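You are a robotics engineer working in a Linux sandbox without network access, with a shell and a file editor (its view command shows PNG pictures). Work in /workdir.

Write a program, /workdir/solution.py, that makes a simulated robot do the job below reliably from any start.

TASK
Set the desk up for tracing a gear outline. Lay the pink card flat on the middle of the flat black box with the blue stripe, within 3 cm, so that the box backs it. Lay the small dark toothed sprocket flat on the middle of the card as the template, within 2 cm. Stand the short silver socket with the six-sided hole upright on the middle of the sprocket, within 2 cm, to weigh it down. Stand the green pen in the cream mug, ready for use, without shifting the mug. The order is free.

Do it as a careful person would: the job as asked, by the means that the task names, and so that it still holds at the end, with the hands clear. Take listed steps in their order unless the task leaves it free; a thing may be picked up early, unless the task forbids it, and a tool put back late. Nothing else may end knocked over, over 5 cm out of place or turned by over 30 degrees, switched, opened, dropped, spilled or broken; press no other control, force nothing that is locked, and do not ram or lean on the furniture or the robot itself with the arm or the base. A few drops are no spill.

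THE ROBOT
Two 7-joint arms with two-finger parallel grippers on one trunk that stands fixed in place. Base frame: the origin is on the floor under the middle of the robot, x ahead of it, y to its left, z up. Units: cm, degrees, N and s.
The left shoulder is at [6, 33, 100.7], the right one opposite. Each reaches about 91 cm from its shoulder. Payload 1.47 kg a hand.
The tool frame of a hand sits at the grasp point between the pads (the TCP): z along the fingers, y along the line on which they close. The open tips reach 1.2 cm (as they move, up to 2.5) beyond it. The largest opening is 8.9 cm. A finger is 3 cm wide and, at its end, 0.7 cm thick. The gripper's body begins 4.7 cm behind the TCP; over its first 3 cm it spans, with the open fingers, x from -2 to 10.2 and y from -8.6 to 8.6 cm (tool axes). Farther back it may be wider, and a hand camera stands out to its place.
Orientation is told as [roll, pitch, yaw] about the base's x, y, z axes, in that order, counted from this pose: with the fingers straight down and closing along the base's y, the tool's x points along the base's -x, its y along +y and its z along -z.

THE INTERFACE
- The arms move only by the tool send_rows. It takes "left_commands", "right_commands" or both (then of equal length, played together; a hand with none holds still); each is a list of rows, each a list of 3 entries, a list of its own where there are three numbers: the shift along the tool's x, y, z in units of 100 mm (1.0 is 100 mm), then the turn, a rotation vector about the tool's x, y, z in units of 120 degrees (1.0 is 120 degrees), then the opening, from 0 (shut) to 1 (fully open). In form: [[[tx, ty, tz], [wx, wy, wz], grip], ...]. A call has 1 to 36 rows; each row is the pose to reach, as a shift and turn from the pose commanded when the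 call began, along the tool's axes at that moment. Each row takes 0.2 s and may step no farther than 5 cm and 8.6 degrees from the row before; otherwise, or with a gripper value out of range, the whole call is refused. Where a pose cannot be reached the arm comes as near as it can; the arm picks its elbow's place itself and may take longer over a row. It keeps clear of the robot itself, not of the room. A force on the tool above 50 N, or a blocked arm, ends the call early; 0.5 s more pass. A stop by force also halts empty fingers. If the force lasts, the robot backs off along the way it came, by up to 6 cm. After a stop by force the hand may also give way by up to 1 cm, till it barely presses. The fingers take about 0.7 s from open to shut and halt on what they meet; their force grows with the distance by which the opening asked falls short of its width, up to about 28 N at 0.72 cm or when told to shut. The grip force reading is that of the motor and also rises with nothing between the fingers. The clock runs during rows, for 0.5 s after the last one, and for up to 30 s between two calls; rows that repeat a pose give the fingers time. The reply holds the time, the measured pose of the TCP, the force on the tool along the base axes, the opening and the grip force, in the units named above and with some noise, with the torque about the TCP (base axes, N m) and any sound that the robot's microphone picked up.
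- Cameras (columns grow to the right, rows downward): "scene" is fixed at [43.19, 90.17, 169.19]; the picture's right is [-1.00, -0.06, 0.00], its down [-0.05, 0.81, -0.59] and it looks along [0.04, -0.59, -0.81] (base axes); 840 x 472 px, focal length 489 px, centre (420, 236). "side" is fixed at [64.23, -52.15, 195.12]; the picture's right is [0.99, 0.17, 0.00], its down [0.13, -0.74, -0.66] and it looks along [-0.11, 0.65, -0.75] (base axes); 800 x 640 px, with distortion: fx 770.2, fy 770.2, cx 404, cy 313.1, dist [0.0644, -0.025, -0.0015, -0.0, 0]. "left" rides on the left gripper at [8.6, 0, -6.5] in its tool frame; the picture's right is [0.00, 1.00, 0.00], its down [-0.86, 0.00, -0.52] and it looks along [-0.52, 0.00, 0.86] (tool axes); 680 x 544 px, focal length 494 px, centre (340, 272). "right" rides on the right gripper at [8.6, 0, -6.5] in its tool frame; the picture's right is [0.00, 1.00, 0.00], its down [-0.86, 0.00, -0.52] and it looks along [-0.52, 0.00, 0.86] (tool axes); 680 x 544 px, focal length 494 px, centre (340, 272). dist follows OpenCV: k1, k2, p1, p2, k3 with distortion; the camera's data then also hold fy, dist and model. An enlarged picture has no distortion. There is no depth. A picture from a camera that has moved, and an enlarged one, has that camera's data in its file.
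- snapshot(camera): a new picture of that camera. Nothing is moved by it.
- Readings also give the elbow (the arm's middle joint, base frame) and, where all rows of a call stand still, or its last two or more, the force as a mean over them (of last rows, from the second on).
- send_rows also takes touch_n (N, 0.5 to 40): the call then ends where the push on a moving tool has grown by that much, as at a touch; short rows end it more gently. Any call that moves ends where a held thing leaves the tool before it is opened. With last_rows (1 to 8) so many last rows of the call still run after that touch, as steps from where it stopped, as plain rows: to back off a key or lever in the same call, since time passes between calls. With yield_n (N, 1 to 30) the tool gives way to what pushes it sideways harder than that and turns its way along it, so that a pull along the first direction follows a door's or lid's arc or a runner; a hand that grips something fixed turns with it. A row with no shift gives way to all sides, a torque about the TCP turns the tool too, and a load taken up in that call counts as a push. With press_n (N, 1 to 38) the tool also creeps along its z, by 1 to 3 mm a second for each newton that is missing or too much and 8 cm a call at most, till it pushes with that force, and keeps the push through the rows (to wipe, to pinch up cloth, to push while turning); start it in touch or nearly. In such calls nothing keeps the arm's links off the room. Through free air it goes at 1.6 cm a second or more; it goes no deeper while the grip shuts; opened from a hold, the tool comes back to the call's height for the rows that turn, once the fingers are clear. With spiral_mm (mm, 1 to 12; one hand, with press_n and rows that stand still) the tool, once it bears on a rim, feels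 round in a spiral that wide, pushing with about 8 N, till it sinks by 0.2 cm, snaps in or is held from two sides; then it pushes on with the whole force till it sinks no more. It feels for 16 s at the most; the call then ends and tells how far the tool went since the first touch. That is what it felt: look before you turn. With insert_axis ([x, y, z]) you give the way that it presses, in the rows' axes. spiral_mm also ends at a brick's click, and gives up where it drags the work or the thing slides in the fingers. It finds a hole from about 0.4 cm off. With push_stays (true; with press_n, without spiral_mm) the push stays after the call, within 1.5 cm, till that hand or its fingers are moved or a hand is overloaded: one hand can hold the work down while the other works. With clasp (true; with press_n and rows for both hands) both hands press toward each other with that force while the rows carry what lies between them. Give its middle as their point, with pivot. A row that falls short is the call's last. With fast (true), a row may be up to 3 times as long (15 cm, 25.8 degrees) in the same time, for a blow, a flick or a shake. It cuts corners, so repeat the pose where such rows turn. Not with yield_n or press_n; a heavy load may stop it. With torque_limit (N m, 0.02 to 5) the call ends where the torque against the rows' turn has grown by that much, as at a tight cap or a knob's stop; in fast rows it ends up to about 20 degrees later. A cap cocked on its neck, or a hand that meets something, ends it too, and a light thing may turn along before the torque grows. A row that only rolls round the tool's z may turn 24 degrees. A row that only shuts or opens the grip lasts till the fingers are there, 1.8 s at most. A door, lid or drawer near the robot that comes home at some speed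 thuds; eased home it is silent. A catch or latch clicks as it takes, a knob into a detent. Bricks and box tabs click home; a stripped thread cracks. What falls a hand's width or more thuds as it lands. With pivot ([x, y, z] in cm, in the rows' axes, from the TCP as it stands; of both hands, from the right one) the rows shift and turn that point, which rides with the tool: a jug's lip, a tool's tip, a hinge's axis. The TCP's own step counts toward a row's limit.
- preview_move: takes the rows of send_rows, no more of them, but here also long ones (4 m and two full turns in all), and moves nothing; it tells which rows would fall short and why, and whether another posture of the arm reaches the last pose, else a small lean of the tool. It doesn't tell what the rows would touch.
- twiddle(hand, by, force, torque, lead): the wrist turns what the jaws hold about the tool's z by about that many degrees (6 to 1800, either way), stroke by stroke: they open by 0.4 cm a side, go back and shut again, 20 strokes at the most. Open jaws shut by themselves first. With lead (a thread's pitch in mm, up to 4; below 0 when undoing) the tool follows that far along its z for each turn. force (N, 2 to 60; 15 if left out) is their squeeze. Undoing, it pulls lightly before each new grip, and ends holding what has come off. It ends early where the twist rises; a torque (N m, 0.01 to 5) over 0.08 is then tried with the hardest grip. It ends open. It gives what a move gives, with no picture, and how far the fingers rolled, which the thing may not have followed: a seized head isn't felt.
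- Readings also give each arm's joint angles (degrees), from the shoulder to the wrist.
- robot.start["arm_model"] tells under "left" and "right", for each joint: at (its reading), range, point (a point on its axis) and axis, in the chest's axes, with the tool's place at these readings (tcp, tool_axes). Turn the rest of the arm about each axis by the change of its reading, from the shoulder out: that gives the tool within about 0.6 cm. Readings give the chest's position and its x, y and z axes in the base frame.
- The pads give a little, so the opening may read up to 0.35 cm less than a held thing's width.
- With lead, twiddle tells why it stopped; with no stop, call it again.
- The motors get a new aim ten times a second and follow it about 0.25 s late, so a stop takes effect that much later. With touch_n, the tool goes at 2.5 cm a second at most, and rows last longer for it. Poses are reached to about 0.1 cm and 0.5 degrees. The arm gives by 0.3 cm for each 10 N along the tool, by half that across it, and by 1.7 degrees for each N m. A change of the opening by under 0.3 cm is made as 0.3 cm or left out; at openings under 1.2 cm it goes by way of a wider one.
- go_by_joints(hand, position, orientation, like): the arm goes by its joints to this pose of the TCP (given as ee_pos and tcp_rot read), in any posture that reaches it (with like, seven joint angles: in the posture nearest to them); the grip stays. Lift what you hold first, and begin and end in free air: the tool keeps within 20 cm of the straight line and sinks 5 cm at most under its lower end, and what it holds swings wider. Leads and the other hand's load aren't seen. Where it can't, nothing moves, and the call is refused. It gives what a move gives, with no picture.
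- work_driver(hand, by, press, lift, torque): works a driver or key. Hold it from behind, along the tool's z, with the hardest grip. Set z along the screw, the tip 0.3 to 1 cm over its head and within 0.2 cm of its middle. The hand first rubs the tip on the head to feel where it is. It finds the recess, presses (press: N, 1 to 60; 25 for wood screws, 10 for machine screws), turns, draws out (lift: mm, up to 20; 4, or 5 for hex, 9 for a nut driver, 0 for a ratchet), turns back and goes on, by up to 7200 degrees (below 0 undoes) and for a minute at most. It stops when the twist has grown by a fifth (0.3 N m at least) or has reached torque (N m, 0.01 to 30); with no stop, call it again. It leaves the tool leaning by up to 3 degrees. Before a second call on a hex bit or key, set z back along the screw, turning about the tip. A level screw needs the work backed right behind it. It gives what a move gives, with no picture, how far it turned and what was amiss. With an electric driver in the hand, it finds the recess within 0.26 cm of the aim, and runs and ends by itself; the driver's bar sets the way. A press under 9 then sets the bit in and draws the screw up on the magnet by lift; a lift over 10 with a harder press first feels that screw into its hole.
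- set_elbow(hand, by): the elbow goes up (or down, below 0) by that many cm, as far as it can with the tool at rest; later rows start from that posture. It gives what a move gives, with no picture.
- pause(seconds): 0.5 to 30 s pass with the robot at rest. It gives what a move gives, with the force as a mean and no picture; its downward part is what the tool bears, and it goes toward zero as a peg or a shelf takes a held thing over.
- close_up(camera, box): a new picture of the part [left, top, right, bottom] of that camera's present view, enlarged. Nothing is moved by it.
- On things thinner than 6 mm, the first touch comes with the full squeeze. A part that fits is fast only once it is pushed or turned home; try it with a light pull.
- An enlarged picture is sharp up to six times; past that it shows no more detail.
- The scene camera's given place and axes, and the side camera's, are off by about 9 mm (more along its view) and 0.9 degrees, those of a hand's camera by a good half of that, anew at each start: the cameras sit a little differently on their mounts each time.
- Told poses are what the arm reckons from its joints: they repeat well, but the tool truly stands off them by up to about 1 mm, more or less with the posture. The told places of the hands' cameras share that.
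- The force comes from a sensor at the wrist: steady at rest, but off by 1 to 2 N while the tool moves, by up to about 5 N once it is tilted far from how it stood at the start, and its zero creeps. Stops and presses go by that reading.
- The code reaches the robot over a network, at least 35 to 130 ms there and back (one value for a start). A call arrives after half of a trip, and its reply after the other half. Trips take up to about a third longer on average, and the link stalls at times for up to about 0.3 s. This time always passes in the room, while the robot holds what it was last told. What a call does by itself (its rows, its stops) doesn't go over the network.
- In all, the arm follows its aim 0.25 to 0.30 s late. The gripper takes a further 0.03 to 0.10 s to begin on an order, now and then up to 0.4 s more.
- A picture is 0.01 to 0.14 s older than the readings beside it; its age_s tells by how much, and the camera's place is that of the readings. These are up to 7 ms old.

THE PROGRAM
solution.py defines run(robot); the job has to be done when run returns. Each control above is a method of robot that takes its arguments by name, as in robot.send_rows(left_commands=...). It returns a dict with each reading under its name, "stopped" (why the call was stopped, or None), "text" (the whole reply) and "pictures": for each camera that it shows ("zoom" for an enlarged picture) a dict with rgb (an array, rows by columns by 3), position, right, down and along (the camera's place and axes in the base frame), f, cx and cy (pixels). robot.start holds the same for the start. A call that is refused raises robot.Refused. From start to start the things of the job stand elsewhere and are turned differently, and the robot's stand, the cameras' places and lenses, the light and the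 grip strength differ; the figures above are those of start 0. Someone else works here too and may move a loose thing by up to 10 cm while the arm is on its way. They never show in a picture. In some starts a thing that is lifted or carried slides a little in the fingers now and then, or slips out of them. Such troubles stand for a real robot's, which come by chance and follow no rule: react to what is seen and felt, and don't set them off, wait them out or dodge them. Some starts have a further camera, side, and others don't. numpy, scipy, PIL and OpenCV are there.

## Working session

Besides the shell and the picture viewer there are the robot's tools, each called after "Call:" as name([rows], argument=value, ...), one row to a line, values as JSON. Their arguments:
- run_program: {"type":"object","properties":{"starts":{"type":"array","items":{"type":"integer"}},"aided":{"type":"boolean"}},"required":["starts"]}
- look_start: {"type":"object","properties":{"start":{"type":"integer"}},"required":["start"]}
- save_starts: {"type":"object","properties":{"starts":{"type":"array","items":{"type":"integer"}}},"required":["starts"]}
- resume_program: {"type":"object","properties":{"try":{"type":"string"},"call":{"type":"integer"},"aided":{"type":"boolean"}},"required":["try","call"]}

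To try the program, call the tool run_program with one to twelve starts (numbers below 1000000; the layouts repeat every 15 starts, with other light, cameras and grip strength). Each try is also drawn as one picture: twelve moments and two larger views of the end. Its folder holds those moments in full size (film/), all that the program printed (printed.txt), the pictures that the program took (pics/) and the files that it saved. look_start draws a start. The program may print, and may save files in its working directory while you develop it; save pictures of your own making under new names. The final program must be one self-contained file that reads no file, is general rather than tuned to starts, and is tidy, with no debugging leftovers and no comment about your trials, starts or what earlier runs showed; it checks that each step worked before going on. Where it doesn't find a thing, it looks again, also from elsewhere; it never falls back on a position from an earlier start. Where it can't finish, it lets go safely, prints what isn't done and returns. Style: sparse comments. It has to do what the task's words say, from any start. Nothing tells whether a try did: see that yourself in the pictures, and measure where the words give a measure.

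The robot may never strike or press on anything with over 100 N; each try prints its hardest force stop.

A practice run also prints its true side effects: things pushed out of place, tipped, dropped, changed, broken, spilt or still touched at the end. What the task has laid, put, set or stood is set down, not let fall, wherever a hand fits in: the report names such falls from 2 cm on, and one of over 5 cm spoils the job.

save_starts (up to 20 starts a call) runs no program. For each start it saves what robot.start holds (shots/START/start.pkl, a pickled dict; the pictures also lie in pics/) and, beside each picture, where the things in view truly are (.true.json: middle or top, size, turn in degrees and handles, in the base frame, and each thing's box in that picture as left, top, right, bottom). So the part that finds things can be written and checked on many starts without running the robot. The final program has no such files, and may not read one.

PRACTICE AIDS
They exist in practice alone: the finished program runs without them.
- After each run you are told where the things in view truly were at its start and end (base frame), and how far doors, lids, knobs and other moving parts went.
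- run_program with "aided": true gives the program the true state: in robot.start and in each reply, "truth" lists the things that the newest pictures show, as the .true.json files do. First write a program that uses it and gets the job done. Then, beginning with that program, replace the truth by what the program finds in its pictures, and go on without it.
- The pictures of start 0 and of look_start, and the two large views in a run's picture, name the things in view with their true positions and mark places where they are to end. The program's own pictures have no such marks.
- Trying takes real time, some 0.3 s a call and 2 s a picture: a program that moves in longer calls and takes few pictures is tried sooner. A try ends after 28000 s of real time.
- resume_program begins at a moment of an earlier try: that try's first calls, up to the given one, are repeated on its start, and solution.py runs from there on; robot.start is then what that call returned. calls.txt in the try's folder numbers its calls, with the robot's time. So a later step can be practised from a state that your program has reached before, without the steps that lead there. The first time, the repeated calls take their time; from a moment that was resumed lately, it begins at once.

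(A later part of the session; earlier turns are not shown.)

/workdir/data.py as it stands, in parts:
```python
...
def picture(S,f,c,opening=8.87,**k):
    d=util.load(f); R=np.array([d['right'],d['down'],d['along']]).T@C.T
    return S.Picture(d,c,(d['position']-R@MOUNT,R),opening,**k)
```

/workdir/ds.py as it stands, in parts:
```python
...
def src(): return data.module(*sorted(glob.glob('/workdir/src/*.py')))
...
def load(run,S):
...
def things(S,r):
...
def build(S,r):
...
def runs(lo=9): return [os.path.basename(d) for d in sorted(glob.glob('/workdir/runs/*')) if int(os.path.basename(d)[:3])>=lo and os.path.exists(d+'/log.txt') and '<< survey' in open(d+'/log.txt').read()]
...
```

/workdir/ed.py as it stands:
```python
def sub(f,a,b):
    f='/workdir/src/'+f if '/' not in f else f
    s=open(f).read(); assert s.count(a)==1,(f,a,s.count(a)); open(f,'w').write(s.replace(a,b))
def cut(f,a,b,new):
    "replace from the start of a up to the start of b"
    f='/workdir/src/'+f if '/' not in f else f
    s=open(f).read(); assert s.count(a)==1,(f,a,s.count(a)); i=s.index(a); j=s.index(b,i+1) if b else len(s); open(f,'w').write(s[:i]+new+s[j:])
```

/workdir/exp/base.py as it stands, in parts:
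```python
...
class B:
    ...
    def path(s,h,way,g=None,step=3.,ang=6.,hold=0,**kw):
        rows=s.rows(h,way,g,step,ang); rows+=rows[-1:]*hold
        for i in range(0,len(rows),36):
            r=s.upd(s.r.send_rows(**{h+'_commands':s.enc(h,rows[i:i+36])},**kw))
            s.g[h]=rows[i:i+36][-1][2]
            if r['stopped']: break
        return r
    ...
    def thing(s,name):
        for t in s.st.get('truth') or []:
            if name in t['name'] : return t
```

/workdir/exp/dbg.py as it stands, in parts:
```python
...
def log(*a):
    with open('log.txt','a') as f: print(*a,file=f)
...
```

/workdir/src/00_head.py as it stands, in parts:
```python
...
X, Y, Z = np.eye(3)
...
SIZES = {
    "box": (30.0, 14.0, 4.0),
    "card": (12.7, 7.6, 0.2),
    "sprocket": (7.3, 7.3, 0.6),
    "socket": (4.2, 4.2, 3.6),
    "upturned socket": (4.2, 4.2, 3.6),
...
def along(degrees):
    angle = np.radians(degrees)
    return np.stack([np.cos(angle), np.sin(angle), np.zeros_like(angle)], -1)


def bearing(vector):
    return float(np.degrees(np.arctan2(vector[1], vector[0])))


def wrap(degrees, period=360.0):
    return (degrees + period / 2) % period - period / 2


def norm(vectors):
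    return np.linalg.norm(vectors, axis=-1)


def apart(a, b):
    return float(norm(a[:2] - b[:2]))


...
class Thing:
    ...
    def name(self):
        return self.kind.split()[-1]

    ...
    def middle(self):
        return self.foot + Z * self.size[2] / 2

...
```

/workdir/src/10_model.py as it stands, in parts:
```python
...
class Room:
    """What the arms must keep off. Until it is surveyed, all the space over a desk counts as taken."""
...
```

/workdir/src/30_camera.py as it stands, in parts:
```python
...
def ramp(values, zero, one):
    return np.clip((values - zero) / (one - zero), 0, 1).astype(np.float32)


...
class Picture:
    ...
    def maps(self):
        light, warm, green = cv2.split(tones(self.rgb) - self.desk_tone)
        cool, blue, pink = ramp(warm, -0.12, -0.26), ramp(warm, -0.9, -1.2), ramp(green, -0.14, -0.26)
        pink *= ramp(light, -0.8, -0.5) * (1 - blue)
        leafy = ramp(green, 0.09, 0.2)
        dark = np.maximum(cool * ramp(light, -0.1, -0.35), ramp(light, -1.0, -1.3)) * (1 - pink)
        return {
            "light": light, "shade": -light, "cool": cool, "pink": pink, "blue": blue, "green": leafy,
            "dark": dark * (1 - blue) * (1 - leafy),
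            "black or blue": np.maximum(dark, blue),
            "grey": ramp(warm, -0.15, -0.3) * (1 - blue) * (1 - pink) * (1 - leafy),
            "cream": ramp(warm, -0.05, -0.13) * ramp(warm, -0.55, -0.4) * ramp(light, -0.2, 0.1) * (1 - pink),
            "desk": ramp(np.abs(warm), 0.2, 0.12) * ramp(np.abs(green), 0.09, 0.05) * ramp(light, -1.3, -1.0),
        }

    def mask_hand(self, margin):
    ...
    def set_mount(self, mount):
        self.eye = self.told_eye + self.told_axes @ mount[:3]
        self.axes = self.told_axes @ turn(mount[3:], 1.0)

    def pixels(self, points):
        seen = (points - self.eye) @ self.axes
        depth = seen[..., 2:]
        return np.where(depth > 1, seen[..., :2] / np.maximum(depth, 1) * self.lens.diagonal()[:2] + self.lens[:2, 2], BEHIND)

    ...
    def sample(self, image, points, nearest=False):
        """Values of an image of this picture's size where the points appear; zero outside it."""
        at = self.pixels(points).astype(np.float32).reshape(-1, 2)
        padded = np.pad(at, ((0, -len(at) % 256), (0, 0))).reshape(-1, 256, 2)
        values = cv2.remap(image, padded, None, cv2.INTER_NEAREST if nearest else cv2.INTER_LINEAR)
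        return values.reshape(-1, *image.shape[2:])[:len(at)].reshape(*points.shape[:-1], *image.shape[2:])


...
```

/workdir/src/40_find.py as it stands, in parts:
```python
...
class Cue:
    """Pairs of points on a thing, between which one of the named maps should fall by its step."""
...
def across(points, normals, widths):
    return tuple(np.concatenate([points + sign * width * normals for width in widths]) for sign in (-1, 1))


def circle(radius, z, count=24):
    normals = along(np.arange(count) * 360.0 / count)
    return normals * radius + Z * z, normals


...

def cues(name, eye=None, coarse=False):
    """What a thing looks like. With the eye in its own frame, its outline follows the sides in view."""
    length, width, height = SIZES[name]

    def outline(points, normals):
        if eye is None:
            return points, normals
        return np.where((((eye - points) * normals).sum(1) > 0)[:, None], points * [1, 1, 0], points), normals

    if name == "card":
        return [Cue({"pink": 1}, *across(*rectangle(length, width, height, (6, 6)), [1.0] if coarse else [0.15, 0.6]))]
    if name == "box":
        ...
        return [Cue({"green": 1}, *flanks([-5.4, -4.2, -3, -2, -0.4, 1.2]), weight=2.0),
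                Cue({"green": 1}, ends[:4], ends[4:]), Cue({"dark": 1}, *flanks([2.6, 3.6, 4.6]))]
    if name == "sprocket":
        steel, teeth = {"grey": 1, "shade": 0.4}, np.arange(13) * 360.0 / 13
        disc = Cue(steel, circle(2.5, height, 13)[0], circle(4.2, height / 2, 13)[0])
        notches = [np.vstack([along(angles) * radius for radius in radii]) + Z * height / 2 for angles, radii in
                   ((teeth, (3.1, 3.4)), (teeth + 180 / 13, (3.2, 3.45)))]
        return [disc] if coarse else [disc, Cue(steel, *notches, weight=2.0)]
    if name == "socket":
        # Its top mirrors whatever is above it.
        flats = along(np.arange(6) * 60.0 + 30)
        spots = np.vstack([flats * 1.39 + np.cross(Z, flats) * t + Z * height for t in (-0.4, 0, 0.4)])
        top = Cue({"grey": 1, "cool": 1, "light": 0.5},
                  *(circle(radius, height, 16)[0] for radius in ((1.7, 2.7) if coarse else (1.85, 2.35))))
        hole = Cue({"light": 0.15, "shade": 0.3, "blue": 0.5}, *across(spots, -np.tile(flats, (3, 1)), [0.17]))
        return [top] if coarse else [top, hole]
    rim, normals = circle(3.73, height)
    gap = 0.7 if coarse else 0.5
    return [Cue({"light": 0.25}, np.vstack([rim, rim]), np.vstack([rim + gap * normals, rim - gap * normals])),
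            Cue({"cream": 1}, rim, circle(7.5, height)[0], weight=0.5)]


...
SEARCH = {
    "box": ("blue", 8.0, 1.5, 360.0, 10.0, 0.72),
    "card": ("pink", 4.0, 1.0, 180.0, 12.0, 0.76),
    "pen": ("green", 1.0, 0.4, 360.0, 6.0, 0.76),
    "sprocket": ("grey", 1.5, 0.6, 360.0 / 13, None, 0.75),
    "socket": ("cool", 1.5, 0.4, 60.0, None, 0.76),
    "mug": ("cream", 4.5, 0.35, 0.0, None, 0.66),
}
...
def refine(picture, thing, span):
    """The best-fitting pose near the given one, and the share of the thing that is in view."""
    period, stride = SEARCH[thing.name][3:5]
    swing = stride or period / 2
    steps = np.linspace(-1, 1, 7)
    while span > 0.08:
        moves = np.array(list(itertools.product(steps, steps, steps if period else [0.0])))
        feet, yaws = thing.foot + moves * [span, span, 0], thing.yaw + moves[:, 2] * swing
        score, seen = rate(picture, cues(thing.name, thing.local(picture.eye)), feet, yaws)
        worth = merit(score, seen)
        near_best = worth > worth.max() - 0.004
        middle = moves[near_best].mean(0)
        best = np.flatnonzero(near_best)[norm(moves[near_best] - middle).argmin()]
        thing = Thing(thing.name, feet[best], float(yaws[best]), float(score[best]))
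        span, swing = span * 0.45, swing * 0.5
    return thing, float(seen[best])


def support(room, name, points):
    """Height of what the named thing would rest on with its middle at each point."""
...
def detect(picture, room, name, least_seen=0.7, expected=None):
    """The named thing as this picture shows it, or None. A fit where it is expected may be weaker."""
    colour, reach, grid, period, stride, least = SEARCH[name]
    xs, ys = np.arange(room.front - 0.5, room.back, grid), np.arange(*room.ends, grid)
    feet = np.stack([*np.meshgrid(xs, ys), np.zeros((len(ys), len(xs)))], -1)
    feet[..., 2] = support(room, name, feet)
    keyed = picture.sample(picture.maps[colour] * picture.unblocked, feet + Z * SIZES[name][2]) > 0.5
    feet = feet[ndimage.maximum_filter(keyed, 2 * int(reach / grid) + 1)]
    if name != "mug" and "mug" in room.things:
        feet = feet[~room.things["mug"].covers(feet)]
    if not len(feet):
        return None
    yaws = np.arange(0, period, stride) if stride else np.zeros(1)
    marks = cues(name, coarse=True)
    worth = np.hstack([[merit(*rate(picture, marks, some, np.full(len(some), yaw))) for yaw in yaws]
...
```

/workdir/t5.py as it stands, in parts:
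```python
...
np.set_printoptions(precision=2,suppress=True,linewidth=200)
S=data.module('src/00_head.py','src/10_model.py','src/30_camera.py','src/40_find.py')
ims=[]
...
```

```bash
cd /workdir && for s in 106 112 3 8; do echo "=== $s"; grep -v "^  \|^Trace\|^$" runs/034_start$s/log.txt | tail -22 | sed 's/card \[.*| socket/socket/' | cut -c1-230; done
```

```text
=== 106
>> plan_grasp Thing(kind='socket', foot=array([77.96,  3.59, 81.92]), yaw=0.0, score=1.0)
<< plan_grasp 0.7s ('left', 'cost 8.1 z[ 0.34  0.   -0.94] q[15, 47, 19, 59, -26, 59, -144]')
>> grasp Thing(kind='socket', foot=array([77.96,  3.59, 81.92]), yaw=0.0, score=1.0)
25 t50.8 go_by left 0 {} [61.32, 6.96, 95.54] [-9.7, -0.6, 71.6] F [-0.4, -0.4, 0.4] op 3.59 0.1 q [8, 22, 22, 94, -12, 56, -75]  
26 t52.3 go_by left 0 {} [68.59, 4.69, 95.77] [-10.4, -10.6, 36.2] F [-0.1, -0.2, 0.4] op 3.59 0.0 q [11, 35, 21, 76, -20, 58, -109]  
27 t53.8 go_by left 0 {} [74.65, 3.61, 94.79] [0.1, -20.0, -0.1] F [0.3, -0.1, 0.7] op 3.59 0.1 q [14, 48, 20, 59, -27, 60, -143]  
28 preview ok
29 t55.1 send_ left 1 {} [74.62, 3.59, 94.79] [0.0, -20.0, -0.1] F [0.0, 0.0, 0.6] op 7.09 0.1 q [14, 48, 20, 59, -27, 60, -143]  
30 t56.0 send_ left 1 {} [74.62, 3.59, 94.78] [0.0, -20.0, -0.1] F [0.1, -0.1, 0.5] op 7.09 0.0 q [14, 48, 20, 59, -27, 60, -143]  
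31 snapshot left socket [77.8, 3.6, 83.8] y89.0 t0 | pen [33.2, -17.1, 82.5] y26.0 t0 | mug [34.6, 32.6, 86.7] y-152.0 t0
>> sight socket
<< sight 0.1s Thing(kind='socket', foot=array([77.46,  3.8 , 81.92]), yaw=30.0, score=0.6482176780700684)
32 pause {'seconds': 0.6}
33 snapshot left socket [77.8, 3.6, 83.8] y89.0 t0 | pen [33.2, -17.1, 82.5] y26.0 t0 | mug [34.6, 32.6, 86.7] y-152.0 t0
>> sight socket
<< sight 0.1s None
34 pause {'seconds': 0.6}
35 snapshot left socket [77.8, 3.6, 83.8] y89.0 t0 | pen [33.2, -17.1, 82.5] y26.0 t0 | mug [34.6, 32.6, 86.7] y-152.0 t0
>> sight socket
<< sight 0.1s None
!! grasp the socket is no longer where it was
<run_path>.Setback: the socket is no longer where it was
=== 112
>> plan_grasp Thing(kind='socket', foot=array([58.64,  7.36, 81.95]), yaw=0.0, score=1.0)
<< plan_grasp 1.9s ('left', 'cost 3.9 z[-0.   -0.34 -0.94] q[30, 17, -15, 102, 28, 59, 92]')
>> grasp Thing(kind='socket', foot=array([58.64,  7.36, 81.95]), yaw=0.0, score=1.0)
28 t57.1 go_by left 0 {} [58.63, 10.65, 94.83] [0.0, -19.7, -89.9] F [-0.3, -0.4, -0.2] op 3.61 0.1 q [30, 17, -16, 102, 28, 59, 92]  
29 preview ok
30 t58.4 send_ left 1 {} [58.64, 10.66, 94.83] [0.0, -20.0, -90.0] F [-0.2, -0.1, 0.0] op 7.07 0.0 q [30, 17, -16, 102, 28, 59, 92]  
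31 t59.3 send_ left 1 {} [58.65, 10.67, 94.83] [0.0, -20.0, -90.0] F [-0.2, -0.2, -0.1] op 7.07 0.0 q [30, 17, -16, 102, 28, 59, 92]  
32 snapshot left socket [58.6, 7.4, 83.8] y-112.0 t0 | pen [56.4, -33.5, 82.5] y92.0 t0 | mug [44.4, 33.2, 86.7] y-35.0 t0
>> sight socket
<< sight 0.1s Thing(kind='socket', foot=array([58.64,  7.37, 81.95]), yaw=-35.0, score=0.8981561660766602)
33 t60.5 send_ left 2 {} [58.65, 8.64, 89.3] [0.0, -20.1, -90.1] F [-0.3, -0.1, 0.5] op 7.07 0.0 q [31, 22, -14, 104, 31, 52, 90]  
34 snapshot left socket [58.6, 7.4, 83.8] y-112.0 t0 | pen [56.4, -33.5, 82.5] y92.0 t0 | mug [44.4, 33.2, 86.7] y-35.0 t0
>> sight socket
<< sight 0.1s Thing(kind='socket', foot=array([58.64,  7.4 , 81.95]), yaw=2.499999999999999, score=0.8857203722000122)
35 t61.5 send_ left 1 {} [58.61, 8.52, 88.79] [-0.1, -20.0, -90.0] F [-0.1, -0.2, -0.1] op 7.07 0.1 q [31, 22, -13, 105, 31, 52, 90]  
36 t63.7 send_ left 8 {'touch_n': 4.0} [58.62, 7.29, 85.46] [-0.1, -20.1, -90.0] F [0.0, -0.3, -0.1] op 7.07 0.1 q [31, 26, -12, 105, 33, 47, 88]  
37 t65.5 send_ left 1 {} [58.64, 7.28, 85.45] [0.0, -20.1, -90.0] F [0.3, -0.3, -0.2] op 4.1 28.5 q [31, 26, -12, 105, 33, 47, 88]  
38 t66.5 send_ left 2 {} [58.64, 7.28, 85.45] [0.0, -20.1, -90.0] F [0.2, -0.4, -0.2] op 4.1 28.0 q [31, 26, -12, 105, 33, 47, 88]  
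39 t67.5 send_ left 2 {} [58.62, 7.28, 86.39] [0.0, -20.0, -90.0] F [-0.1, -0.1, -1.9] op 4.1 27.7 q [31, 25, -12, 105, 33, 48, 89]  
40 t69.2 send_ left 3 {} [58.62, 9.36, 92.07] [0.1, -20.1, -90.0] F [-0.2, -0.2, -0.3] op 0.61 2.9 q [30, 19, -14, 104, 29, 55, 91] STOP stopped in row 3 (left hand): the held thing left the tool; the commanded pose is now the mea
!! grasp the socket slipped
<run_path>.Setback: the socket slipped
=== 3
100 t155.4 go_by right 0 {} [42.08, -6.43, 93.25] [2.5, 47.3, -39.9] F [-0.5, 0.8, 0.0] op 8.87 0.1 q [-4, 16, 22, 112, 35, 82, -134]  
101 t156.8 go_by right 0 {} [49.51, -2.39, 89.68] [-0.1, 20.9, -13.5] F [-0.2, -0.1, -0.6] op 8.87 0.1 q [6, 31, 29, 91, 1, 77, -133]  
102 snapshot right socket [44.2, -0.7, 84.1] y75.0 t90 | pen [33.9, -2.1, 82.5] y-125.0 t0 | mug [57.9, 35.6, 86.7] y-173.0 t0
>> plan_grasp Thing(kind='lying socket', foot=array([44.2 , -0.7 , 81.92]), yaw=345.0, score=1.0)
<< plan_grasp 1.7s ('right', 'cost 3.2 z[-0.17  0.04 -0.98] q[13, 14, 25, 103, 2, 71, 52]')
>> grasp Thing(kind='lying socket', foot=array([44.2 , -0.7 , 81.92]), yaw=345.0, score=1.0)
103 t161.1 go_by right 0 {} [47.67, -1.55, 92.47] [-15.4, -0.4, -104.0] F [0.0, 0.3, -0.1] op 8.87 0.0 q [10, 22, 26, 97, 2, 74, -41]  
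104 t163.7 go_by right 0 {} [45.59, -1.01, 95.1] [0.0, -10.2, 164.8] F [0.1, -0.2, -0.1] op 8.87 0.0 q [14, 14, 24, 102, 3, 71, 52]  
105 preview ok
106 t164.8 send_ right 1 {} [45.6, -1.03, 95.1] [0.0, -10.2, 164.8] F [0.1, 0.0, -0.3] op 7.08 0.1 q [14, 14, 24, 102, 3, 71, 52]  
107 t165.5 send_ right 1 {} [45.61, -1.03, 95.1] [0.0, -10.2, 164.8] F [-0.1, -0.3, -0.3] op 7.08 0.0 q [14, 14, 24, 102, 3, 71, 52]  
108 snapshot right socket [44.2, -0.7, 84.1] y75.0 t90 | pen [33.9, -2.1, 82.5] y-125.0 t0 | mug [57.9, 35.6, 86.7] y-173.0 t0
109 t166.6 send_ right 2 {} [44.62, -0.8, 89.26] [0.0, -10.2, 164.8] F [0.1, -0.3, 0.0] op 7.08 0.0 q [15, 17, 23, 109, 2, 62, 52]  
110 snapshot right socket [44.2, -0.7, 84.1] y75.0 t90 | pen [33.9, -2.1, 82.5] y-125.0 t0 | mug [57.9, 35.6, 86.7] y-173.0 t0
111 t167.4 send_ right 1 {} [44.5, -0.77, 88.85] [0.0, -10.2, 164.8] F [0.2, 0.1, -0.1] op 7.08 0.1 q [15, 17, 23, 110, 2, 61, 52]  
112 t169.6 send_ right 8 {'touch_n': 4.0} [43.89, -0.58, 85.29] [0.0, -10.2, 164.8] F [0.0, -0.2, 0.0] op 7.08 0.1 q [16, 19, 23, 113, 1, 55, 53]  
113 t170.7 send_ right 1 {} [43.89, -0.6, 85.28] [0.0, -10.3, 164.8] F [0.6, -0.2, 0.0] op 4.0 21.0 q [16, 19, 23, 113, 1, 55, 53]  
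114 t171.7 send_ right 2 {} [43.89, -0.6, 85.28] [0.0, -10.3, 164.8] F [0.7, -0.3, 0.0] op 4.0 21.4 q [16, 19, 23, 113, 1, 55, 53]  
115 t172.7 send_ right 2 {} [43.89, -0.6, 86.24] [0.0, -10.3, 164.8] F [0.4, 0.0, -2.1] op 4.0 21.2 q [16, 18, 23, 113, 1, 57, 53]  
116 t173.8 send_ right 3 {} [44.94, -0.93, 92.21] [-0.1, -10.2, 164.8] F [0.0, 0.1, 0.0] op 0.0 17.1 q [15, 15, 23, 107, 3, 66, 52] STOP stopped in row 3 (right hand): the held thing left the tool; the commanded pose is now the me
!! grasp the socket slipped
<run_path>.Setback: the socket slipped
=== 8
182 t284.1 go_by left 0 {} [37.87, 14.0, 90.32] [-0.7, -15.4, 123.8] F [-0.3, 0.5, -1.3] op 8.88 0.1 q [36, -3, -2, 130, -7, 68, -18]  
183 t286.1 go_by left 0 {} [44.28, 14.17, 91.14] [10.1, 8.1, 100.8] F [-0.3, -0.3, -0.7] op 8.88 0.0 q [30, -1, -10, 127, 14, 59, -67]  like [38, -1, -17, 128, 14, 59, -67] [44.2 14.1 91.1]
184 t287.5 go_by left 0 {} [49.16, 15.89, 89.86] [0.1, 21.1, 86.8] F [-0.6, -0.9, -0.6] op 8.88 0.0 q [26, 2, -12, 129, 28, 49, -98]  like [36, 2, -22, 129, 29, 49, -99] [49.2 15.9 89.8]
185 snapshot left socket [48.9, 10.6, 84.1] y1.0 t90 | pen [49.7, -1.7, 82.5] y16.0 t0 | mug [59.7, 51.2, 86.7] y-49.0 t0
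>> plan_grasp Thing(kind='lying socket', foot=array([48.9 , 10.6 , 82.11]), yaw=-90.0, score=1.0)
<< plan_grasp 1.7s ('left', 'cost 4.0 z[ 0.    0.34 -0.94] q[39, 16, -1, 99, -16, 78, -47]')
>> grasp Thing(kind='lying socket', foot=array([48.9 , 10.6 , 82.11]), yaw=-90.0, score=1.0)
186 t291.2 go_by left 0 {} [48.92, 7.28, 94.96] [0.0, -20.3, 90.0] F [-0.6, 0.8, -1.2] op 8.88 0.2 q [40, 16, -2, 99, -16, 78, -47]  
187 preview ok
188 t292.4 send_ left 1 {} [48.94, 7.27, 94.98] [0.0, -20.2, 90.0] F [-0.2, 0.7, -1.2] op 7.08 0.1 q [40, 16, -2, 99, -16, 78, -47]  
189 t293.3 send_ left 1 {} [48.94, 7.28, 94.98] [0.0, -20.2, 90.0] F [-0.3, 0.6, -1.1] op 7.08 0.1 q [40, 16, -2, 99, -16, 78, -47]  
190 snapshot left socket [48.9, 10.6, 84.1] y1.0 t90 | pen [49.7, -1.7, 82.5] y16.0 t0 | mug [59.7, 51.2, 86.7] y-49.0 t0
191 t294.6 send_ left 2 {} [48.86, 9.41, 89.33] [0.1, -20.2, 90.0] F [-0.3, 0.5, -1.4] op 7.08 0.0 q [38, 17, -2, 107, -17, 69, -46]  
192 snapshot left socket [48.9, 10.6, 84.1] y1.0 t90 | pen [49.7, -1.7, 82.5] y16.0 t0 | mug [59.7, 51.2, 86.7] y-49.0 t0
193 t295.6 send_ left 1 {} [48.88, 9.48, 88.95] [0.0, -20.2, 90.0] F [-0.4, 0.6, -1.2] op 7.08 0.0 q [38, 17, -2, 108, -17, 68, -46]  
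194 t297.9 send_ left 8 {'touch_n': 4.0} [48.84, 10.74, 85.61] [0.0, -20.2, 90.0] F [-0.1, 0.5, -1.2] op 7.08 0.1 q [37, 19, -3, 112, -18, 63, -46]  
195 t299.7 send_ left 1 {} [48.84, 10.72, 85.62] [0.0, -20.2, 90.0] F [-0.4, 0.6, -1.2] op 4.03 28.4 q [37, 18, -3, 112, -18, 63, -46]  
196 t300.7 send_ left 2 {} [48.84, 10.72, 85.62] [0.0, -20.2, 90.0] F [-0.3, 0.4, -1.2] op 4.03 28.1 q [37, 18, -3, 112, -18, 63, -46]  
197 t301.8 send_ left 2 {} [48.9, 10.7, 86.62] [0.0, -20.2, 90.0] F [-0.7, 0.5, -1.1] op 4.0 18.1 q [37, 18, -3, 111, -18, 64, -46]  
198 t303.1 send_ left 3 {} [48.83, 8.66, 92.28] [-0.1, -20.1, 90.0] F [-0.2, 0.5, -1.3] op 0.39 3.1 q [38, 16, -1, 104, -16, 73, -47] STOP stopped in row 3 (left hand): the held thing left the tool; the commanded pose is now the m
!! grasp the socket slipped
<run_path>.Setback: the socket slipped
```

```bash
cd /workdir && cat > sk.py <<'EOF'
"""labelled socket pictures from the rolling experiments"""
import ds,data,re,numpy as np,cv2,glob,os
def rows(S,pattern='03[34]_*'):
    out=[]
    for d in sorted(glob.glob('/workdir/runs/'+pattern)):
        run=os.path.basename(d); yaw=None; Y={}
        for l in open(d+'/log.txt'):
            m=re.match(r'LANDED (.*) (\S+)$',l.strip())
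            if m: yaw=float(m[2])
            m=re.match(r'(\d+) snapshot',l)
            if m: Y[int(m[1])]=yaw
        for r in ds.load(run,S):
            if 'socket' not in r['truth']: continue
            c,y,t=r['truth']['socket']
            if min(abs(t),abs(t-90),abs(t-180))>4: continue
            kind={0:'socket',1:'lying socket',2:'upturned socket'}[round(t/90)]
            if kind=='lying socket':
                y=Y[r['n']]+S.wrap(y+90-Y[r['n']],180)
            r['sock']=S.Thing(kind,np.array([c[0],c[1],r['level']]),y); out.append(r)
    return out
def pic(S,r):
    p=data.picture(S,r['f'],r['side'],r['opening'],desk_tone=r['tone']); p.set_mount(r['mount']); p.mask_hand(.25); return p
def crop(S,p,r,size=200,im=None,text=''):
    s=r['sock']; c=s.middle; u=p.pixels(c[None])[0]; d=np.linalg.norm(c-p.eye); h=494*4.2/d; k=size/2
    if not(30<u[0]<650 and 30<u[1]<514): return None
    M=np.array([[k/h,0,k-u[0]*k/h],[0,k/h,k-u[1]*k/h]])
    t=cv2.warpAffine(p.rgb if im is None else im,M,(size,size),flags=cv2.INTER_CUBIC)
    if s.kind=='lying socket':
        e=M@[*p.pixels((c+3*S.along(s.yaw))[None])[0],1]; cv2.circle(t,(int(e[0]),int(e[1])),3,(255,0,0),-1)
    cv2.putText(t,'%s %d d%.0f s%.0f'%(r['run'][9:],r['n'],d,np.degrees(np.arccos((p.eye-c)[2]/d))),(3,12),0,.42,(255,255,0))
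    cv2.putText(t,text,(3,size-5),0,.42,(255,255,0)); return t
def sheet(tiles,cols=8,out='m.png'):
    tiles=[t for t in tiles if t is not None]
    while len(tiles)%cols: tiles.append(tiles[0]*0)
    cv2.imwrite(out,np.vstack([np.hstack(tiles[i:i+cols]) for i in range(0,len(tiles),cols)])[...,::-1])
if __name__=='__main__':
    S=ds.src(); R=rows(S)
    from collections import Counter; print(Counter(r['sock'].kind for r in R))
    U=[r for r in R if r['sock'].kind=='upturned socket']; L=[r for r in R if r['sock'].kind=='lying socket']
    X=[r for r in R if r['run']=='034_start106' and r['n']==31]
    sheet([crop(S,pic(S,r),r) for r in X+U[::2][:15]+L[::6][:24]])
EOF
sed -i 's/^def src(): return data.module(\(.*\))$/def src(): return data.module(\1)/' ds.py; OMP_NUM_THREADS=1 python3 sk.py
```

```text
Counter({'lying socket': 185, 'socket': 157, 'upturned socket': 24})
```

View /workdir/m.png

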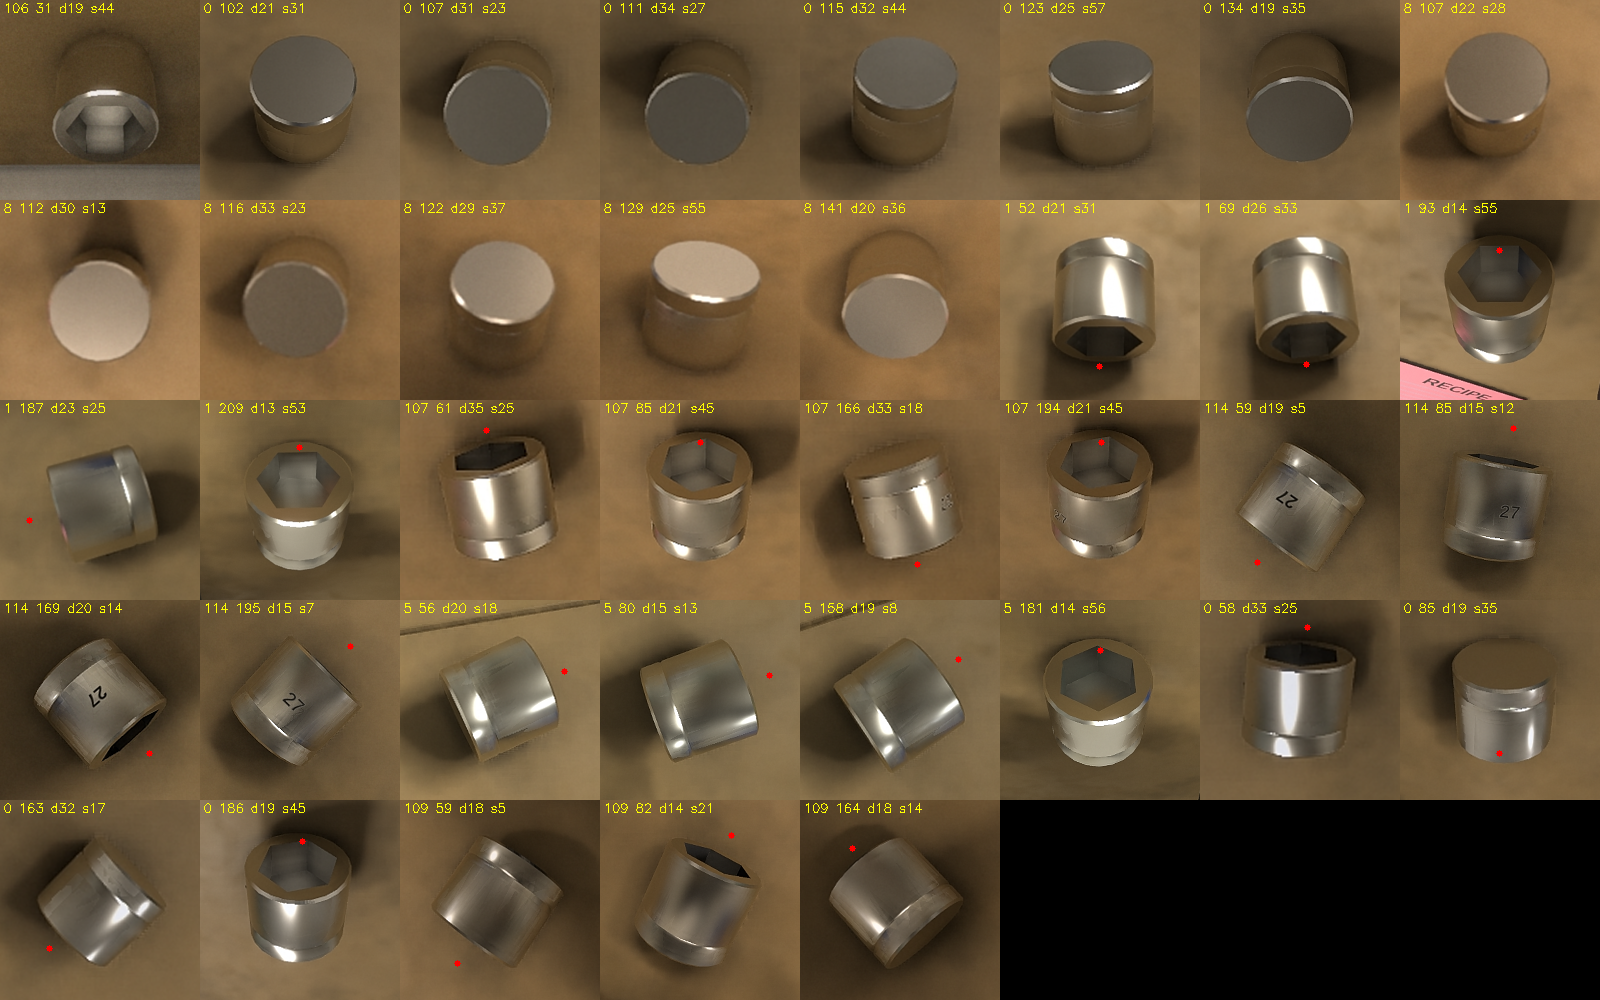

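```bash
cd /workdir && python3 - <<'EOF'
from ed import *
F='40_find.py'
sub(F,'''def cues(name, eye=None, coarse=False):
    """What a thing looks like. With the eye in its own frame, its outline follows the sides in view."""
    length, width, height = SIZES[name]
''','''def barrel(xs, angles, radius):
    """Points round a lying socket's axis, at these angles from straight up."""
    return np.array([[x, radius * side, 2.1 + radius * up] for x in xs for up, side, _ in along(np.array(angles))])


def cues(name, eye=None, coarse=False):
    """What a thing looks like. With the eye in its own frame, its outline follows the sides in view."""
    length, width, height = SIZES[name]
''')
cut(F,'    if name == "socket":\n','    rim, normals = circle(3.73','''    # The socket mirrors the room where it faces up, and the desk elsewhere.
    mirror = {"grey": 1, "cool": 1, "light": 0.5}
    if name == "lying socket":
        view = 0.0 if eye is None else bearing([eye[2] - 2.1, eye[1]])
        band, xs = view / 2 + np.linspace(-24, 24, 5), np.linspace(-1.4, 1.4, 4)
        ends = Cue(mirror, *(barrel((-x, x), band, 2.05) for x in ((1.2, 2.5) if coarse else (1.55, 2.0))))
        flanks = Cue(mirror, barrel(xs, band[[0, 0, -1, -1]], 2.05),
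                     barrel(xs, view + np.array([-90, -58, 58, 90]), 2.6))
        return [ends, flanks]
    if name in ("socket", "upturned socket"):
        flats = along(np.arange(6) * 60.0 + 30)
        spots = np.vstack([flats * 1.39 + np.cross(Z, flats) * t + Z * height for t in (-0.4, 0, 0.4)])
        top = Cue(mirror, *(circle(radius, height, 16)[0] for radius in ((1.7, 2.7) if coarse else (1.85, 2.35))))
        hole = Cue({"light": 0.15, "shade": 0.3, "blue": 0.5}, *across(spots, -np.tile(flats, (3, 1)), [0.17]))
        return [top, hole] if name == "socket" and not coarse else [top]
''')
sub(F,'''    "mug": ("cream"''','''    "upturned socket": ("cool", 1.5, 0.4, 0.0, None, 0.8),
    "lying socket": ("cool", 1.5, 0.5, 180.0, 15.0, 0.7),
    "mug": ("cream"''')
sub(F,'SEARCH[thing.name][3:5]','SEARCH[thing.kind][3:5]')
sub(F,'cues(thing.name, thing.local','cues(thing.kind, thing.local')
sub(F,'thing = Thing(thing.name, feet[best]','thing = Thing(thing.kind, feet[best]')
sub(F,'''    feet[..., 2] = support(room, name, feet)
''','''    feet[..., 2] = support(room, name.split()[-1], feet)
''')
EOF
cat > t25.py <<'EOF'
import ds,sk,numpy as np,sys,pickle
S=ds.src(); R=sk.rows(S); K=('socket','upturned socket','lying socket')
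for k in K: S.SEARCH[k]=S.SEARCH[k][:5]+(0.3,)
out=[]
for r in R:
    p=sk.pic(S,r); s=r['sock']; u=p.pixels(s.middle[None])[0]
    if not(40<u[0]<640 and 40<u[1]<504): continue
    T=ds.things(S,r); T.pop('socket'); room=S.Room(); room.level=r['level']; room.front,room.back,room.ends=r['desk']; room.things.update(T)
    D=[S.detect(p,room,k,.6) for k in K]
    d=np.linalg.norm(s.middle-p.eye)
    out.append((r['run'],r['n'],s.kind,d,np.degrees(np.arccos((p.eye-s.middle)[2]/d)),[(t.score,S.apart(t.foot,s.foot),S.wrap(t.yaw-s.yaw,180)) if t else (0,99,0) for t in D]))
pickle.dump(out,open('o.pkl','wb'))
for i,k in enumerate(K):
    O=[o for o in out if o[2]==k]; A=np.array([o[5] for o in O]); print('TRUE',k,len(O))
    for j,kk in enumerate(K): print('   as',kk,'score pct',np.percentile(A[:,j,0],[0,5,25,50,75,95,100]).round(2))
    print('   err',np.percentile(A[:,i,1],[50,90,97]).round(2),'yaw',np.percentile(abs(A[:,i,2]),[50,90,97]).round(0))
EOF
OMP_NUM_THREADS=1 python3 t25.py
```

```text
TRUE socket 99
   as socket score pct [0.32 0.73 0.95 1.   1.   1.   1.  ]
   as upturned socket score pct [0.45 0.94 1.   1.   1.   1.   1.  ]
   as lying socket score pct [0.75 0.86 0.92 0.97 0.99 1.   1.  ]
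   err [0.16 0.35 0.42] yaw [59. 70. 89.]
TRUE upturned socket 23
   as socket score pct [0.5  0.51 0.52 0.52 0.55 0.62 0.63]
   as upturned socket score pct [0.76 1.   1.   1.   1.   1.   1.  ]
   as lying socket score pct [0.84 0.85 0.97 0.99 1.   1.   1.  ]
   err [0.22 0.45 0.56] yaw [24. 90. 90.]
TRUE lying socket 185
   as socket score pct [0.38 0.46 0.5  0.56 0.6  0.69 0.75]
   as upturned socket score pct [0.48 0.52 0.58 0.62 0.67 0.78 0.96]
   as lying socket score pct [0.91 0.99 1.   1.   1.   1.   1.  ]
   err [0.2  0.39 0.55] yaw [1. 4. 8.]
```

```bash
cd /workdir && python3 - <<'EOF'
from ed import *
F='40_find.py'
sub(F,'''        return [top, hole] if name == "socket" and not coarse else [top]
''','''        plain = Cue({"plain": 1}, *(circle(radius, height, 16)[0] for radius in (1.45, 2.08)))
        return [top] if coarse else [top, hole if name == "socket" else plain]
''')
sub('30_camera.py','''            "dark": dark''','''            "plain": ramp(cv2.morphologyEx(light, cv2.MORPH_GRADIENT, np.ones((5, 5))), 0.14, 0.07),
            "dark": dark''')
EOF
cat >> t25.py <<'EOF'
for o in out:
    s=[a[0] for a in o[5]]; got='socket' if s[0]>.76 else 'upturned socket' if s[1]>.75 else 'lying socket' if s[2]>.85 else None
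    if got!=o[2] or (o[2]!='socket' and s[0]>.7): print(o[0],o[1],o[2],'d%.0f s%.0f'%o[3:5],np.round(s,2),got)
EOF
OMP_NUM_THREADS=1 python3 t25.py
```

```text
TRUE socket 99
   as socket score pct [0.32 0.73 0.95 1.   1.   1.   1.  ]
   as upturned socket score pct [0.45 0.5  0.54 0.63 0.67 0.7  0.83]
   as lying socket score pct [0.75 0.86 0.92 0.97 0.99 1.   1.  ]
   err [0.16 0.35 0.42] yaw [59. 70. 89.]
TRUE upturned socket 23
   as socket score pct [0.5  0.51 0.52 0.52 0.55 0.62 0.63]
   as upturned socket score pct [0.74 0.84 0.92 0.99 0.99 1.   1.  ]
   as lying socket score pct [0.84 0.85 0.97 0.99 1.   1.   1.  ]
   err [0.2  0.45 0.53] yaw [24. 90. 90.]
TRUE lying socket 185
   as socket score pct [0.38 0.46 0.5  0.56 0.6  0.69 0.75]
   as upturned socket score pct [0.   0.34 0.39 0.43 0.48 0.56 0.79]
   as lying socket score pct [0.91 0.99 1.   1.   1.   1.   1.  ]
   err [0.2  0.39 0.55] yaw [1. 4. 8.]
033_start1 32 socket d20 s43 [0.72 0.64 0.89] lying socket
033_start1 171 lying socket d20 s31 [0.72 0.43 1.  ] lying socket
033_start107 68 lying socket d30 s35 [0.53 0.79 1.  ] upturned socket
033_start107 121 socket d21 s41 [0.76 0.61 0.99] lying socket
033_start107 174 lying socket d34 s44 [0.44 0.76 1.  ] upturned socket
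033_start114 48 lying socket d21 s31 [0.72 0.44 1.  ] lying socket
033_start114 50 lying socket d21 s31 [0.72 0.44 1.  ] lying socket
033_start114 80 lying socket d23 s52 [0.75 0.44 1.  ] lying socket
033_start114 161 lying socket d21 s30 [0.74 0.5  1.  ] lying socket
033_start114 190 lying socket d24 s54 [0.71 0.39 1.  ] lying socket
033_start5 15 socket d58 s22 [0.32 0.45 0.75] None
034_start0 118 upturned socket d16 s25 [0.51 0.74 0.84] None
034_start106 31 socket d19 s44 [0.65 0.62 0.86] lying socket
034_start106 33 socket d19 s44 [0.65 0.61 0.8 ] None
034_start106 35 socket d19 s44 [0.64 0.64 0.85] None
034_start109 8 socket d65 s34 [0.73 0.54 0.98] lying socket
034_start3 73 lying socket d21 s31 [0.72 0.45 1.  ] lying socket
034_start3 75 lying socket d21 s31 [0.71 0.44 1.  ] lying socket
034_start3 89 lying socket d24 s26 [0.73 0.53 1.  ] lying socket
```

```bash
cd /workdir && python3 - <<'EOF'
from ed import *
F='40_find.py'
cut(F,'''        ends = Cue(mirror, *(barrel''','''    if name in ("socket", "upt''','''        ends = [Cue(mirror, *(barrel([side * x], band, 2.05) for x in ((1.2, 2.5) if coarse else (1.55, 2.0))))
                for side in (1, -1)]
        return ends + [Cue(mirror, barrel(xs, [view / 2 + side * 24] * 2, 2.05),
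                           barrel(xs, [view + side * 58, view + side * 90], 2.6)) for side in (1, -1)]
''')
sub(F,'''view / 2 + np.linspace(-24, 24, 5)''','''view / 2 + np.linspace(-24, 24, 7)''')
EOF
cat > t26.py <<'EOF'
"""false alarms of the tumbled kinds, and the socket lying by the box"""
import ds,sk,numpy as np,sys,random
S=ds.src(); K=('socket','upturned socket','lying socket')
for k in K: S.SEARCH[k]=S.SEARCH[k][:5]+(0.3,)
random.seed(1); tiles=[]; F={k:[] for k in K[1:]}
for run in [r for r in ds.runs(31) if r[:3] in('031','032')]:
    rows=[r for r in ds.load(run,S) if 'socket' in r['truth']]
    hard=[r for r in rows if r['truth']['socket'][2]>45 and r['n'] in(192,196,243,247)]
    for r in hard+random.sample(rows,min(len(rows),10)):
        p,room,T,held=ds.build(S,r)
        if 'socket' not in T: continue
        s=room.things.pop('socket')
        if r in hard:
            print('HARD',r['n'],[(round(t.score,2),round(S.apart(t.foot,s.foot),1),round(t.yaw)) if t else None for t in (S.detect(p,room,k,.6) for k in K)]); continue
        m=np.zeros(p.rgb.shape[:2],np.uint8); u=p.pixels(s.middle[None])[0]
        import cv2
        if u[0]>-1000: cv2.circle(m,(int(u[0]),int(u[1])),int(494*3.6/np.linalg.norm(s.middle-p.eye)),1,-1)
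        p.unblocked=p.unblocked*(1-m)
        for k in K[1:]:
            t=S.detect(p,room,k,.6); F[k].append(t.score if t else 0)
            if t and t.score>.74: tiles.append((t.score,sk.crop(S,p,dict(r,sock=t),text='%s %.2f'%(k[:5],t.score))))
for k in F: print(k,len(F[k]),np.percentile(F[k],[50,75,90,97,100]).round(2))
if tiles: sk.sheet([t for _,t in sorted(tiles,key=lambda a:-a[0])][:24])
EOF
export OMP_NUM_THREADS=1; python3 t25.py > o1.txt & python3 t26.py; wait; cat o1.txt
```

```text
HARD 192 [(0.54, 0.4, 20), (0.58, 0.5, 0), (1.0, 0.2, 50)]
HARD 196 [(0.64, 0.1, -30), (0.58, 12.3, 0), (1.0, 0.5, 142)]
HARD 243 [(0.6, 0.3, 30), (0.55, 0.6, 0), (1.0, 0.1, 50)]
HARD 247 [(0.61, 0.1, -25), (0.55, 12.1, 0), (1.0, 0.1, 46)]
upturned socket 164 [0.4  0.48 0.55 0.65 0.79]
lying socket 164 [0.73 0.8  0.88 0.93 1.  ]
TRUE socket 99
   as socket score pct [0.32 0.73 0.95 1.   1.   1.   1.  ]
   as upturned socket score pct [0.45 0.5  0.54 0.63 0.67 0.7  0.83]
   as lying socket score pct [0.8  0.86 0.92 0.97 1.   1.   1.  ]
   err [0.16 0.35 0.42] yaw [59. 70. 89.]
TRUE upturned socket 23
   as socket score pct [0.5  0.51 0.52 0.52 0.55 0.62 0.63]
   as upturned socket score pct [0.74 0.84 0.92 0.99 0.99 1.   1.  ]
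   as lying socket score pct [0.84 0.88 0.96 0.99 1.   1.   1.  ]
   err [0.2  0.45 0.53] yaw [24. 90. 90.]
TRUE lying socket 185
   as socket score pct [0.38 0.46 0.5  0.56 0.6  0.69 0.75]
   as upturned socket score pct [0.   0.34 0.39 0.43 0.48 0.56 0.79]
   as lying socket score pct [0.89 1.   1.   1.   1.   1.   1.  ]
   err [0.19 0.42 0.6 ] yaw [1. 3. 9.]
033_start1 32 socket d20 s43 [0.72 0.64 0.89] lying socket
033_start1 171 lying socket d20 s31 [0.72 0.43 1.  ] lying socket
033_start107 68 lying socket d30 s35 [0.53 0.79 1.  ] upturned socket
033_start107 121 socket d21 s41 [0.76 0.61 0.99] lying socket
033_start107 174 lying socket d34 s44 [0.44 0.76 1.  ] upturned socket
033_start114 48 lying socket d21 s31 [0.72 0.44 1.  ] lying socket
033_start114 50 lying socket d21 s31 [0.72 0.44 1.  ] lying socket
033_start114 80 lying socket d23 s52 [0.75 0.44 0.95] lying socket
033_start114 161 lying socket d21 s30 [0.74 0.5  1.  ] lying socket
033_start114 190 lying socket d24 s54 [0.71 0.39 1.  ] lying socket
033_start5 15 socket d58 s22 [0.32 0.45 0.84] None
034_start0 118 upturned socket d16 s25 [0.51 0.74 0.84] None
034_start106 31 socket d19 s44 [0.65 0.62 0.89] lying socket
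034_start106 33 socket d19 s44 [0.65 0.61 0.86] lying socket
034_start106 35 socket d19 s44 [0.64 0.64 0.86] lying socket
034_start109 8 socket d65 s34 [0.73 0.54 0.97] lying socket
034_start3 73 lying socket d21 s31 [0.72 0.45 1.  ] lying socket
034_start3 75 lying socket d21 s31 [0.71 0.44 1.  ] lying socket
034_start3 89 lying socket d24 s26 [0.73 0.53 1.  ] lying socket
```

View /workdir/m.png

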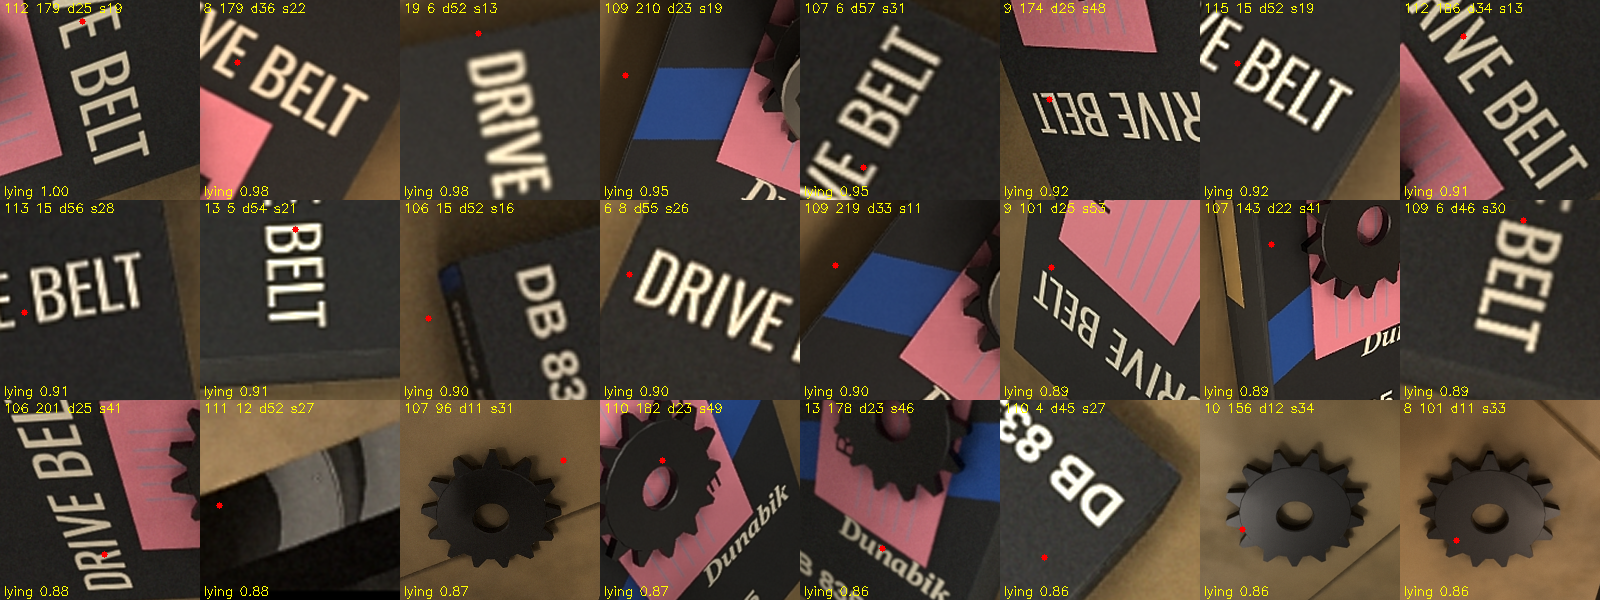

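```bash
cd /workdir && python3 - <<'EOF'
from ed import *
F='40_find.py'
cut(F,'''        ends = [Cue(mirror, *(barrel''','''    if name in ("socket", "upt''','''        ends = [Cue(mirror, *(barrel([side * x], band, 2.05) for x in ((1.2, 2.5) if coarse else (1.55, 2.0))))
                for side in (1, -1)]
        flanks = [Cue(mirror, barrel(xs, [view / 2 + side * 24] * 2, 2.05),
                      barrel(xs, [view + side * 58, view + side * 90], 2.6)) for side in (1, -1)]
        return ends + flanks + [Cue({"silver": 1}, barrel(xs, band, 2.05), circle(4.0, 2.1, 28)[0], weight=3.0)]
''')
sub('30_camera.py','''            "dark": dark''','''            "silver": ramp(warm, -0.08, -0.2) * ramp(light, -0.65, -0.4) * (1 - blue) * (1 - pink),
            "dark": dark''')
EOF
sed -i 's/t.score>.74/t.score>.66/' t26.py; sed -i "s/if s\[2\]>.85/if s[2]>.8/" t25.py
export OMP_NUM_THREADS=1; python3 t25.py > o1.txt & python3 t26.py; wait; cat o1.txt
```

```text
HARD 192 [(0.54, 0.4, 20), (0.58, 0.5, 0), (0.95, 0.7, 135)]
HARD 196 [(0.64, 0.1, -30), (0.58, 12.3, 0), (1.0, 0.5, 142)]
HARD 243 [(0.6, 0.3, 30), (0.55, 0.6, 0), (0.99, 0.9, 135)]
HARD 247 [(0.61, 0.1, -25), (0.55, 12.1, 0), (0.98, 0.3, 46)]
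upturned socket 164 [0.4  0.48 0.55 0.65 0.79]
lying socket 164 [0.67 0.75 0.82 0.88 0.97]
TRUE socket 99
   as socket score pct [0.32 0.73 0.95 1.   1.   1.   1.  ]
   as upturned socket score pct [0.45 0.5  0.54 0.63 0.67 0.7  0.83]
   as lying socket score pct [0.65 0.72 0.84 0.89 0.95 1.   1.  ]
   err [0.16 0.35 0.42] yaw [59. 70. 89.]
TRUE upturned socket 23
   as socket score pct [0.5  0.51 0.52 0.52 0.55 0.62 0.63]
   as upturned socket score pct [0.74 0.84 0.92 0.99 0.99 1.   1.  ]
   as lying socket score pct [0.75 0.77 0.98 0.99 1.   1.   1.  ]
   err [0.2  0.45 0.53] yaw [24. 90. 90.]
TRUE lying socket 185
   as socket score pct [0.38 0.46 0.5  0.56 0.6  0.69 0.75]
   as upturned socket score pct [0.   0.34 0.39 0.43 0.48 0.56 0.79]
   as lying socket score pct [0.87 0.94 0.98 1.   1.   1.   1.  ]
   err [0.2  0.4  0.62] yaw [ 1.  4. 11.]
033_start1 32 socket d20 s43 [0.72 0.64 0.86] lying socket
033_start1 171 lying socket d20 s31 [0.72 0.43 1.  ] lying socket
033_start107 68 lying socket d30 s35 [0.53 0.79 1.  ] upturned socket
033_start107 121 socket d21 s41 [0.76 0.61 0.99] lying socket
033_start107 174 lying socket d34 s44 [0.44 0.76 0.97] upturned socket
033_start114 48 lying socket d21 s31 [0.72 0.44 1.  ] lying socket
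033_start114 50 lying socket d21 s31 [0.72 0.44 1.  ] lying socket
033_start114 80 lying socket d23 s52 [0.75 0.44 0.87] lying socket
033_start114 161 lying socket d21 s30 [0.74 0.5  1.  ] lying socket
033_start114 190 lying socket d24 s54 [0.71 0.39 0.94] lying socket
033_start5 15 socket d58 s22 [0.32 0.45 0.65] None
034_start0 118 upturned socket d16 s25 [0.51 0.74 0.78] None
034_start106 31 socket d19 s44 [0.65 0.62 0.85] lying socket
034_start106 33 socket d19 s44 [0.65 0.61 0.84] lying socket
034_start106 35 socket d19 s44 [0.64 0.64 0.84] lying socket
034_start109 8 socket d65 s34 [0.73 0.54 0.97] lying socket
034_start3 73 lying socket d21 s31 [0.72 0.45 1.  ] lying socket
034_start3 75 lying socket d21 s31 [0.71 0.44 1.  ] lying socket
034_start3 89 lying socket d24 s26 [0.73 0.53 1.  ] lying socket
```

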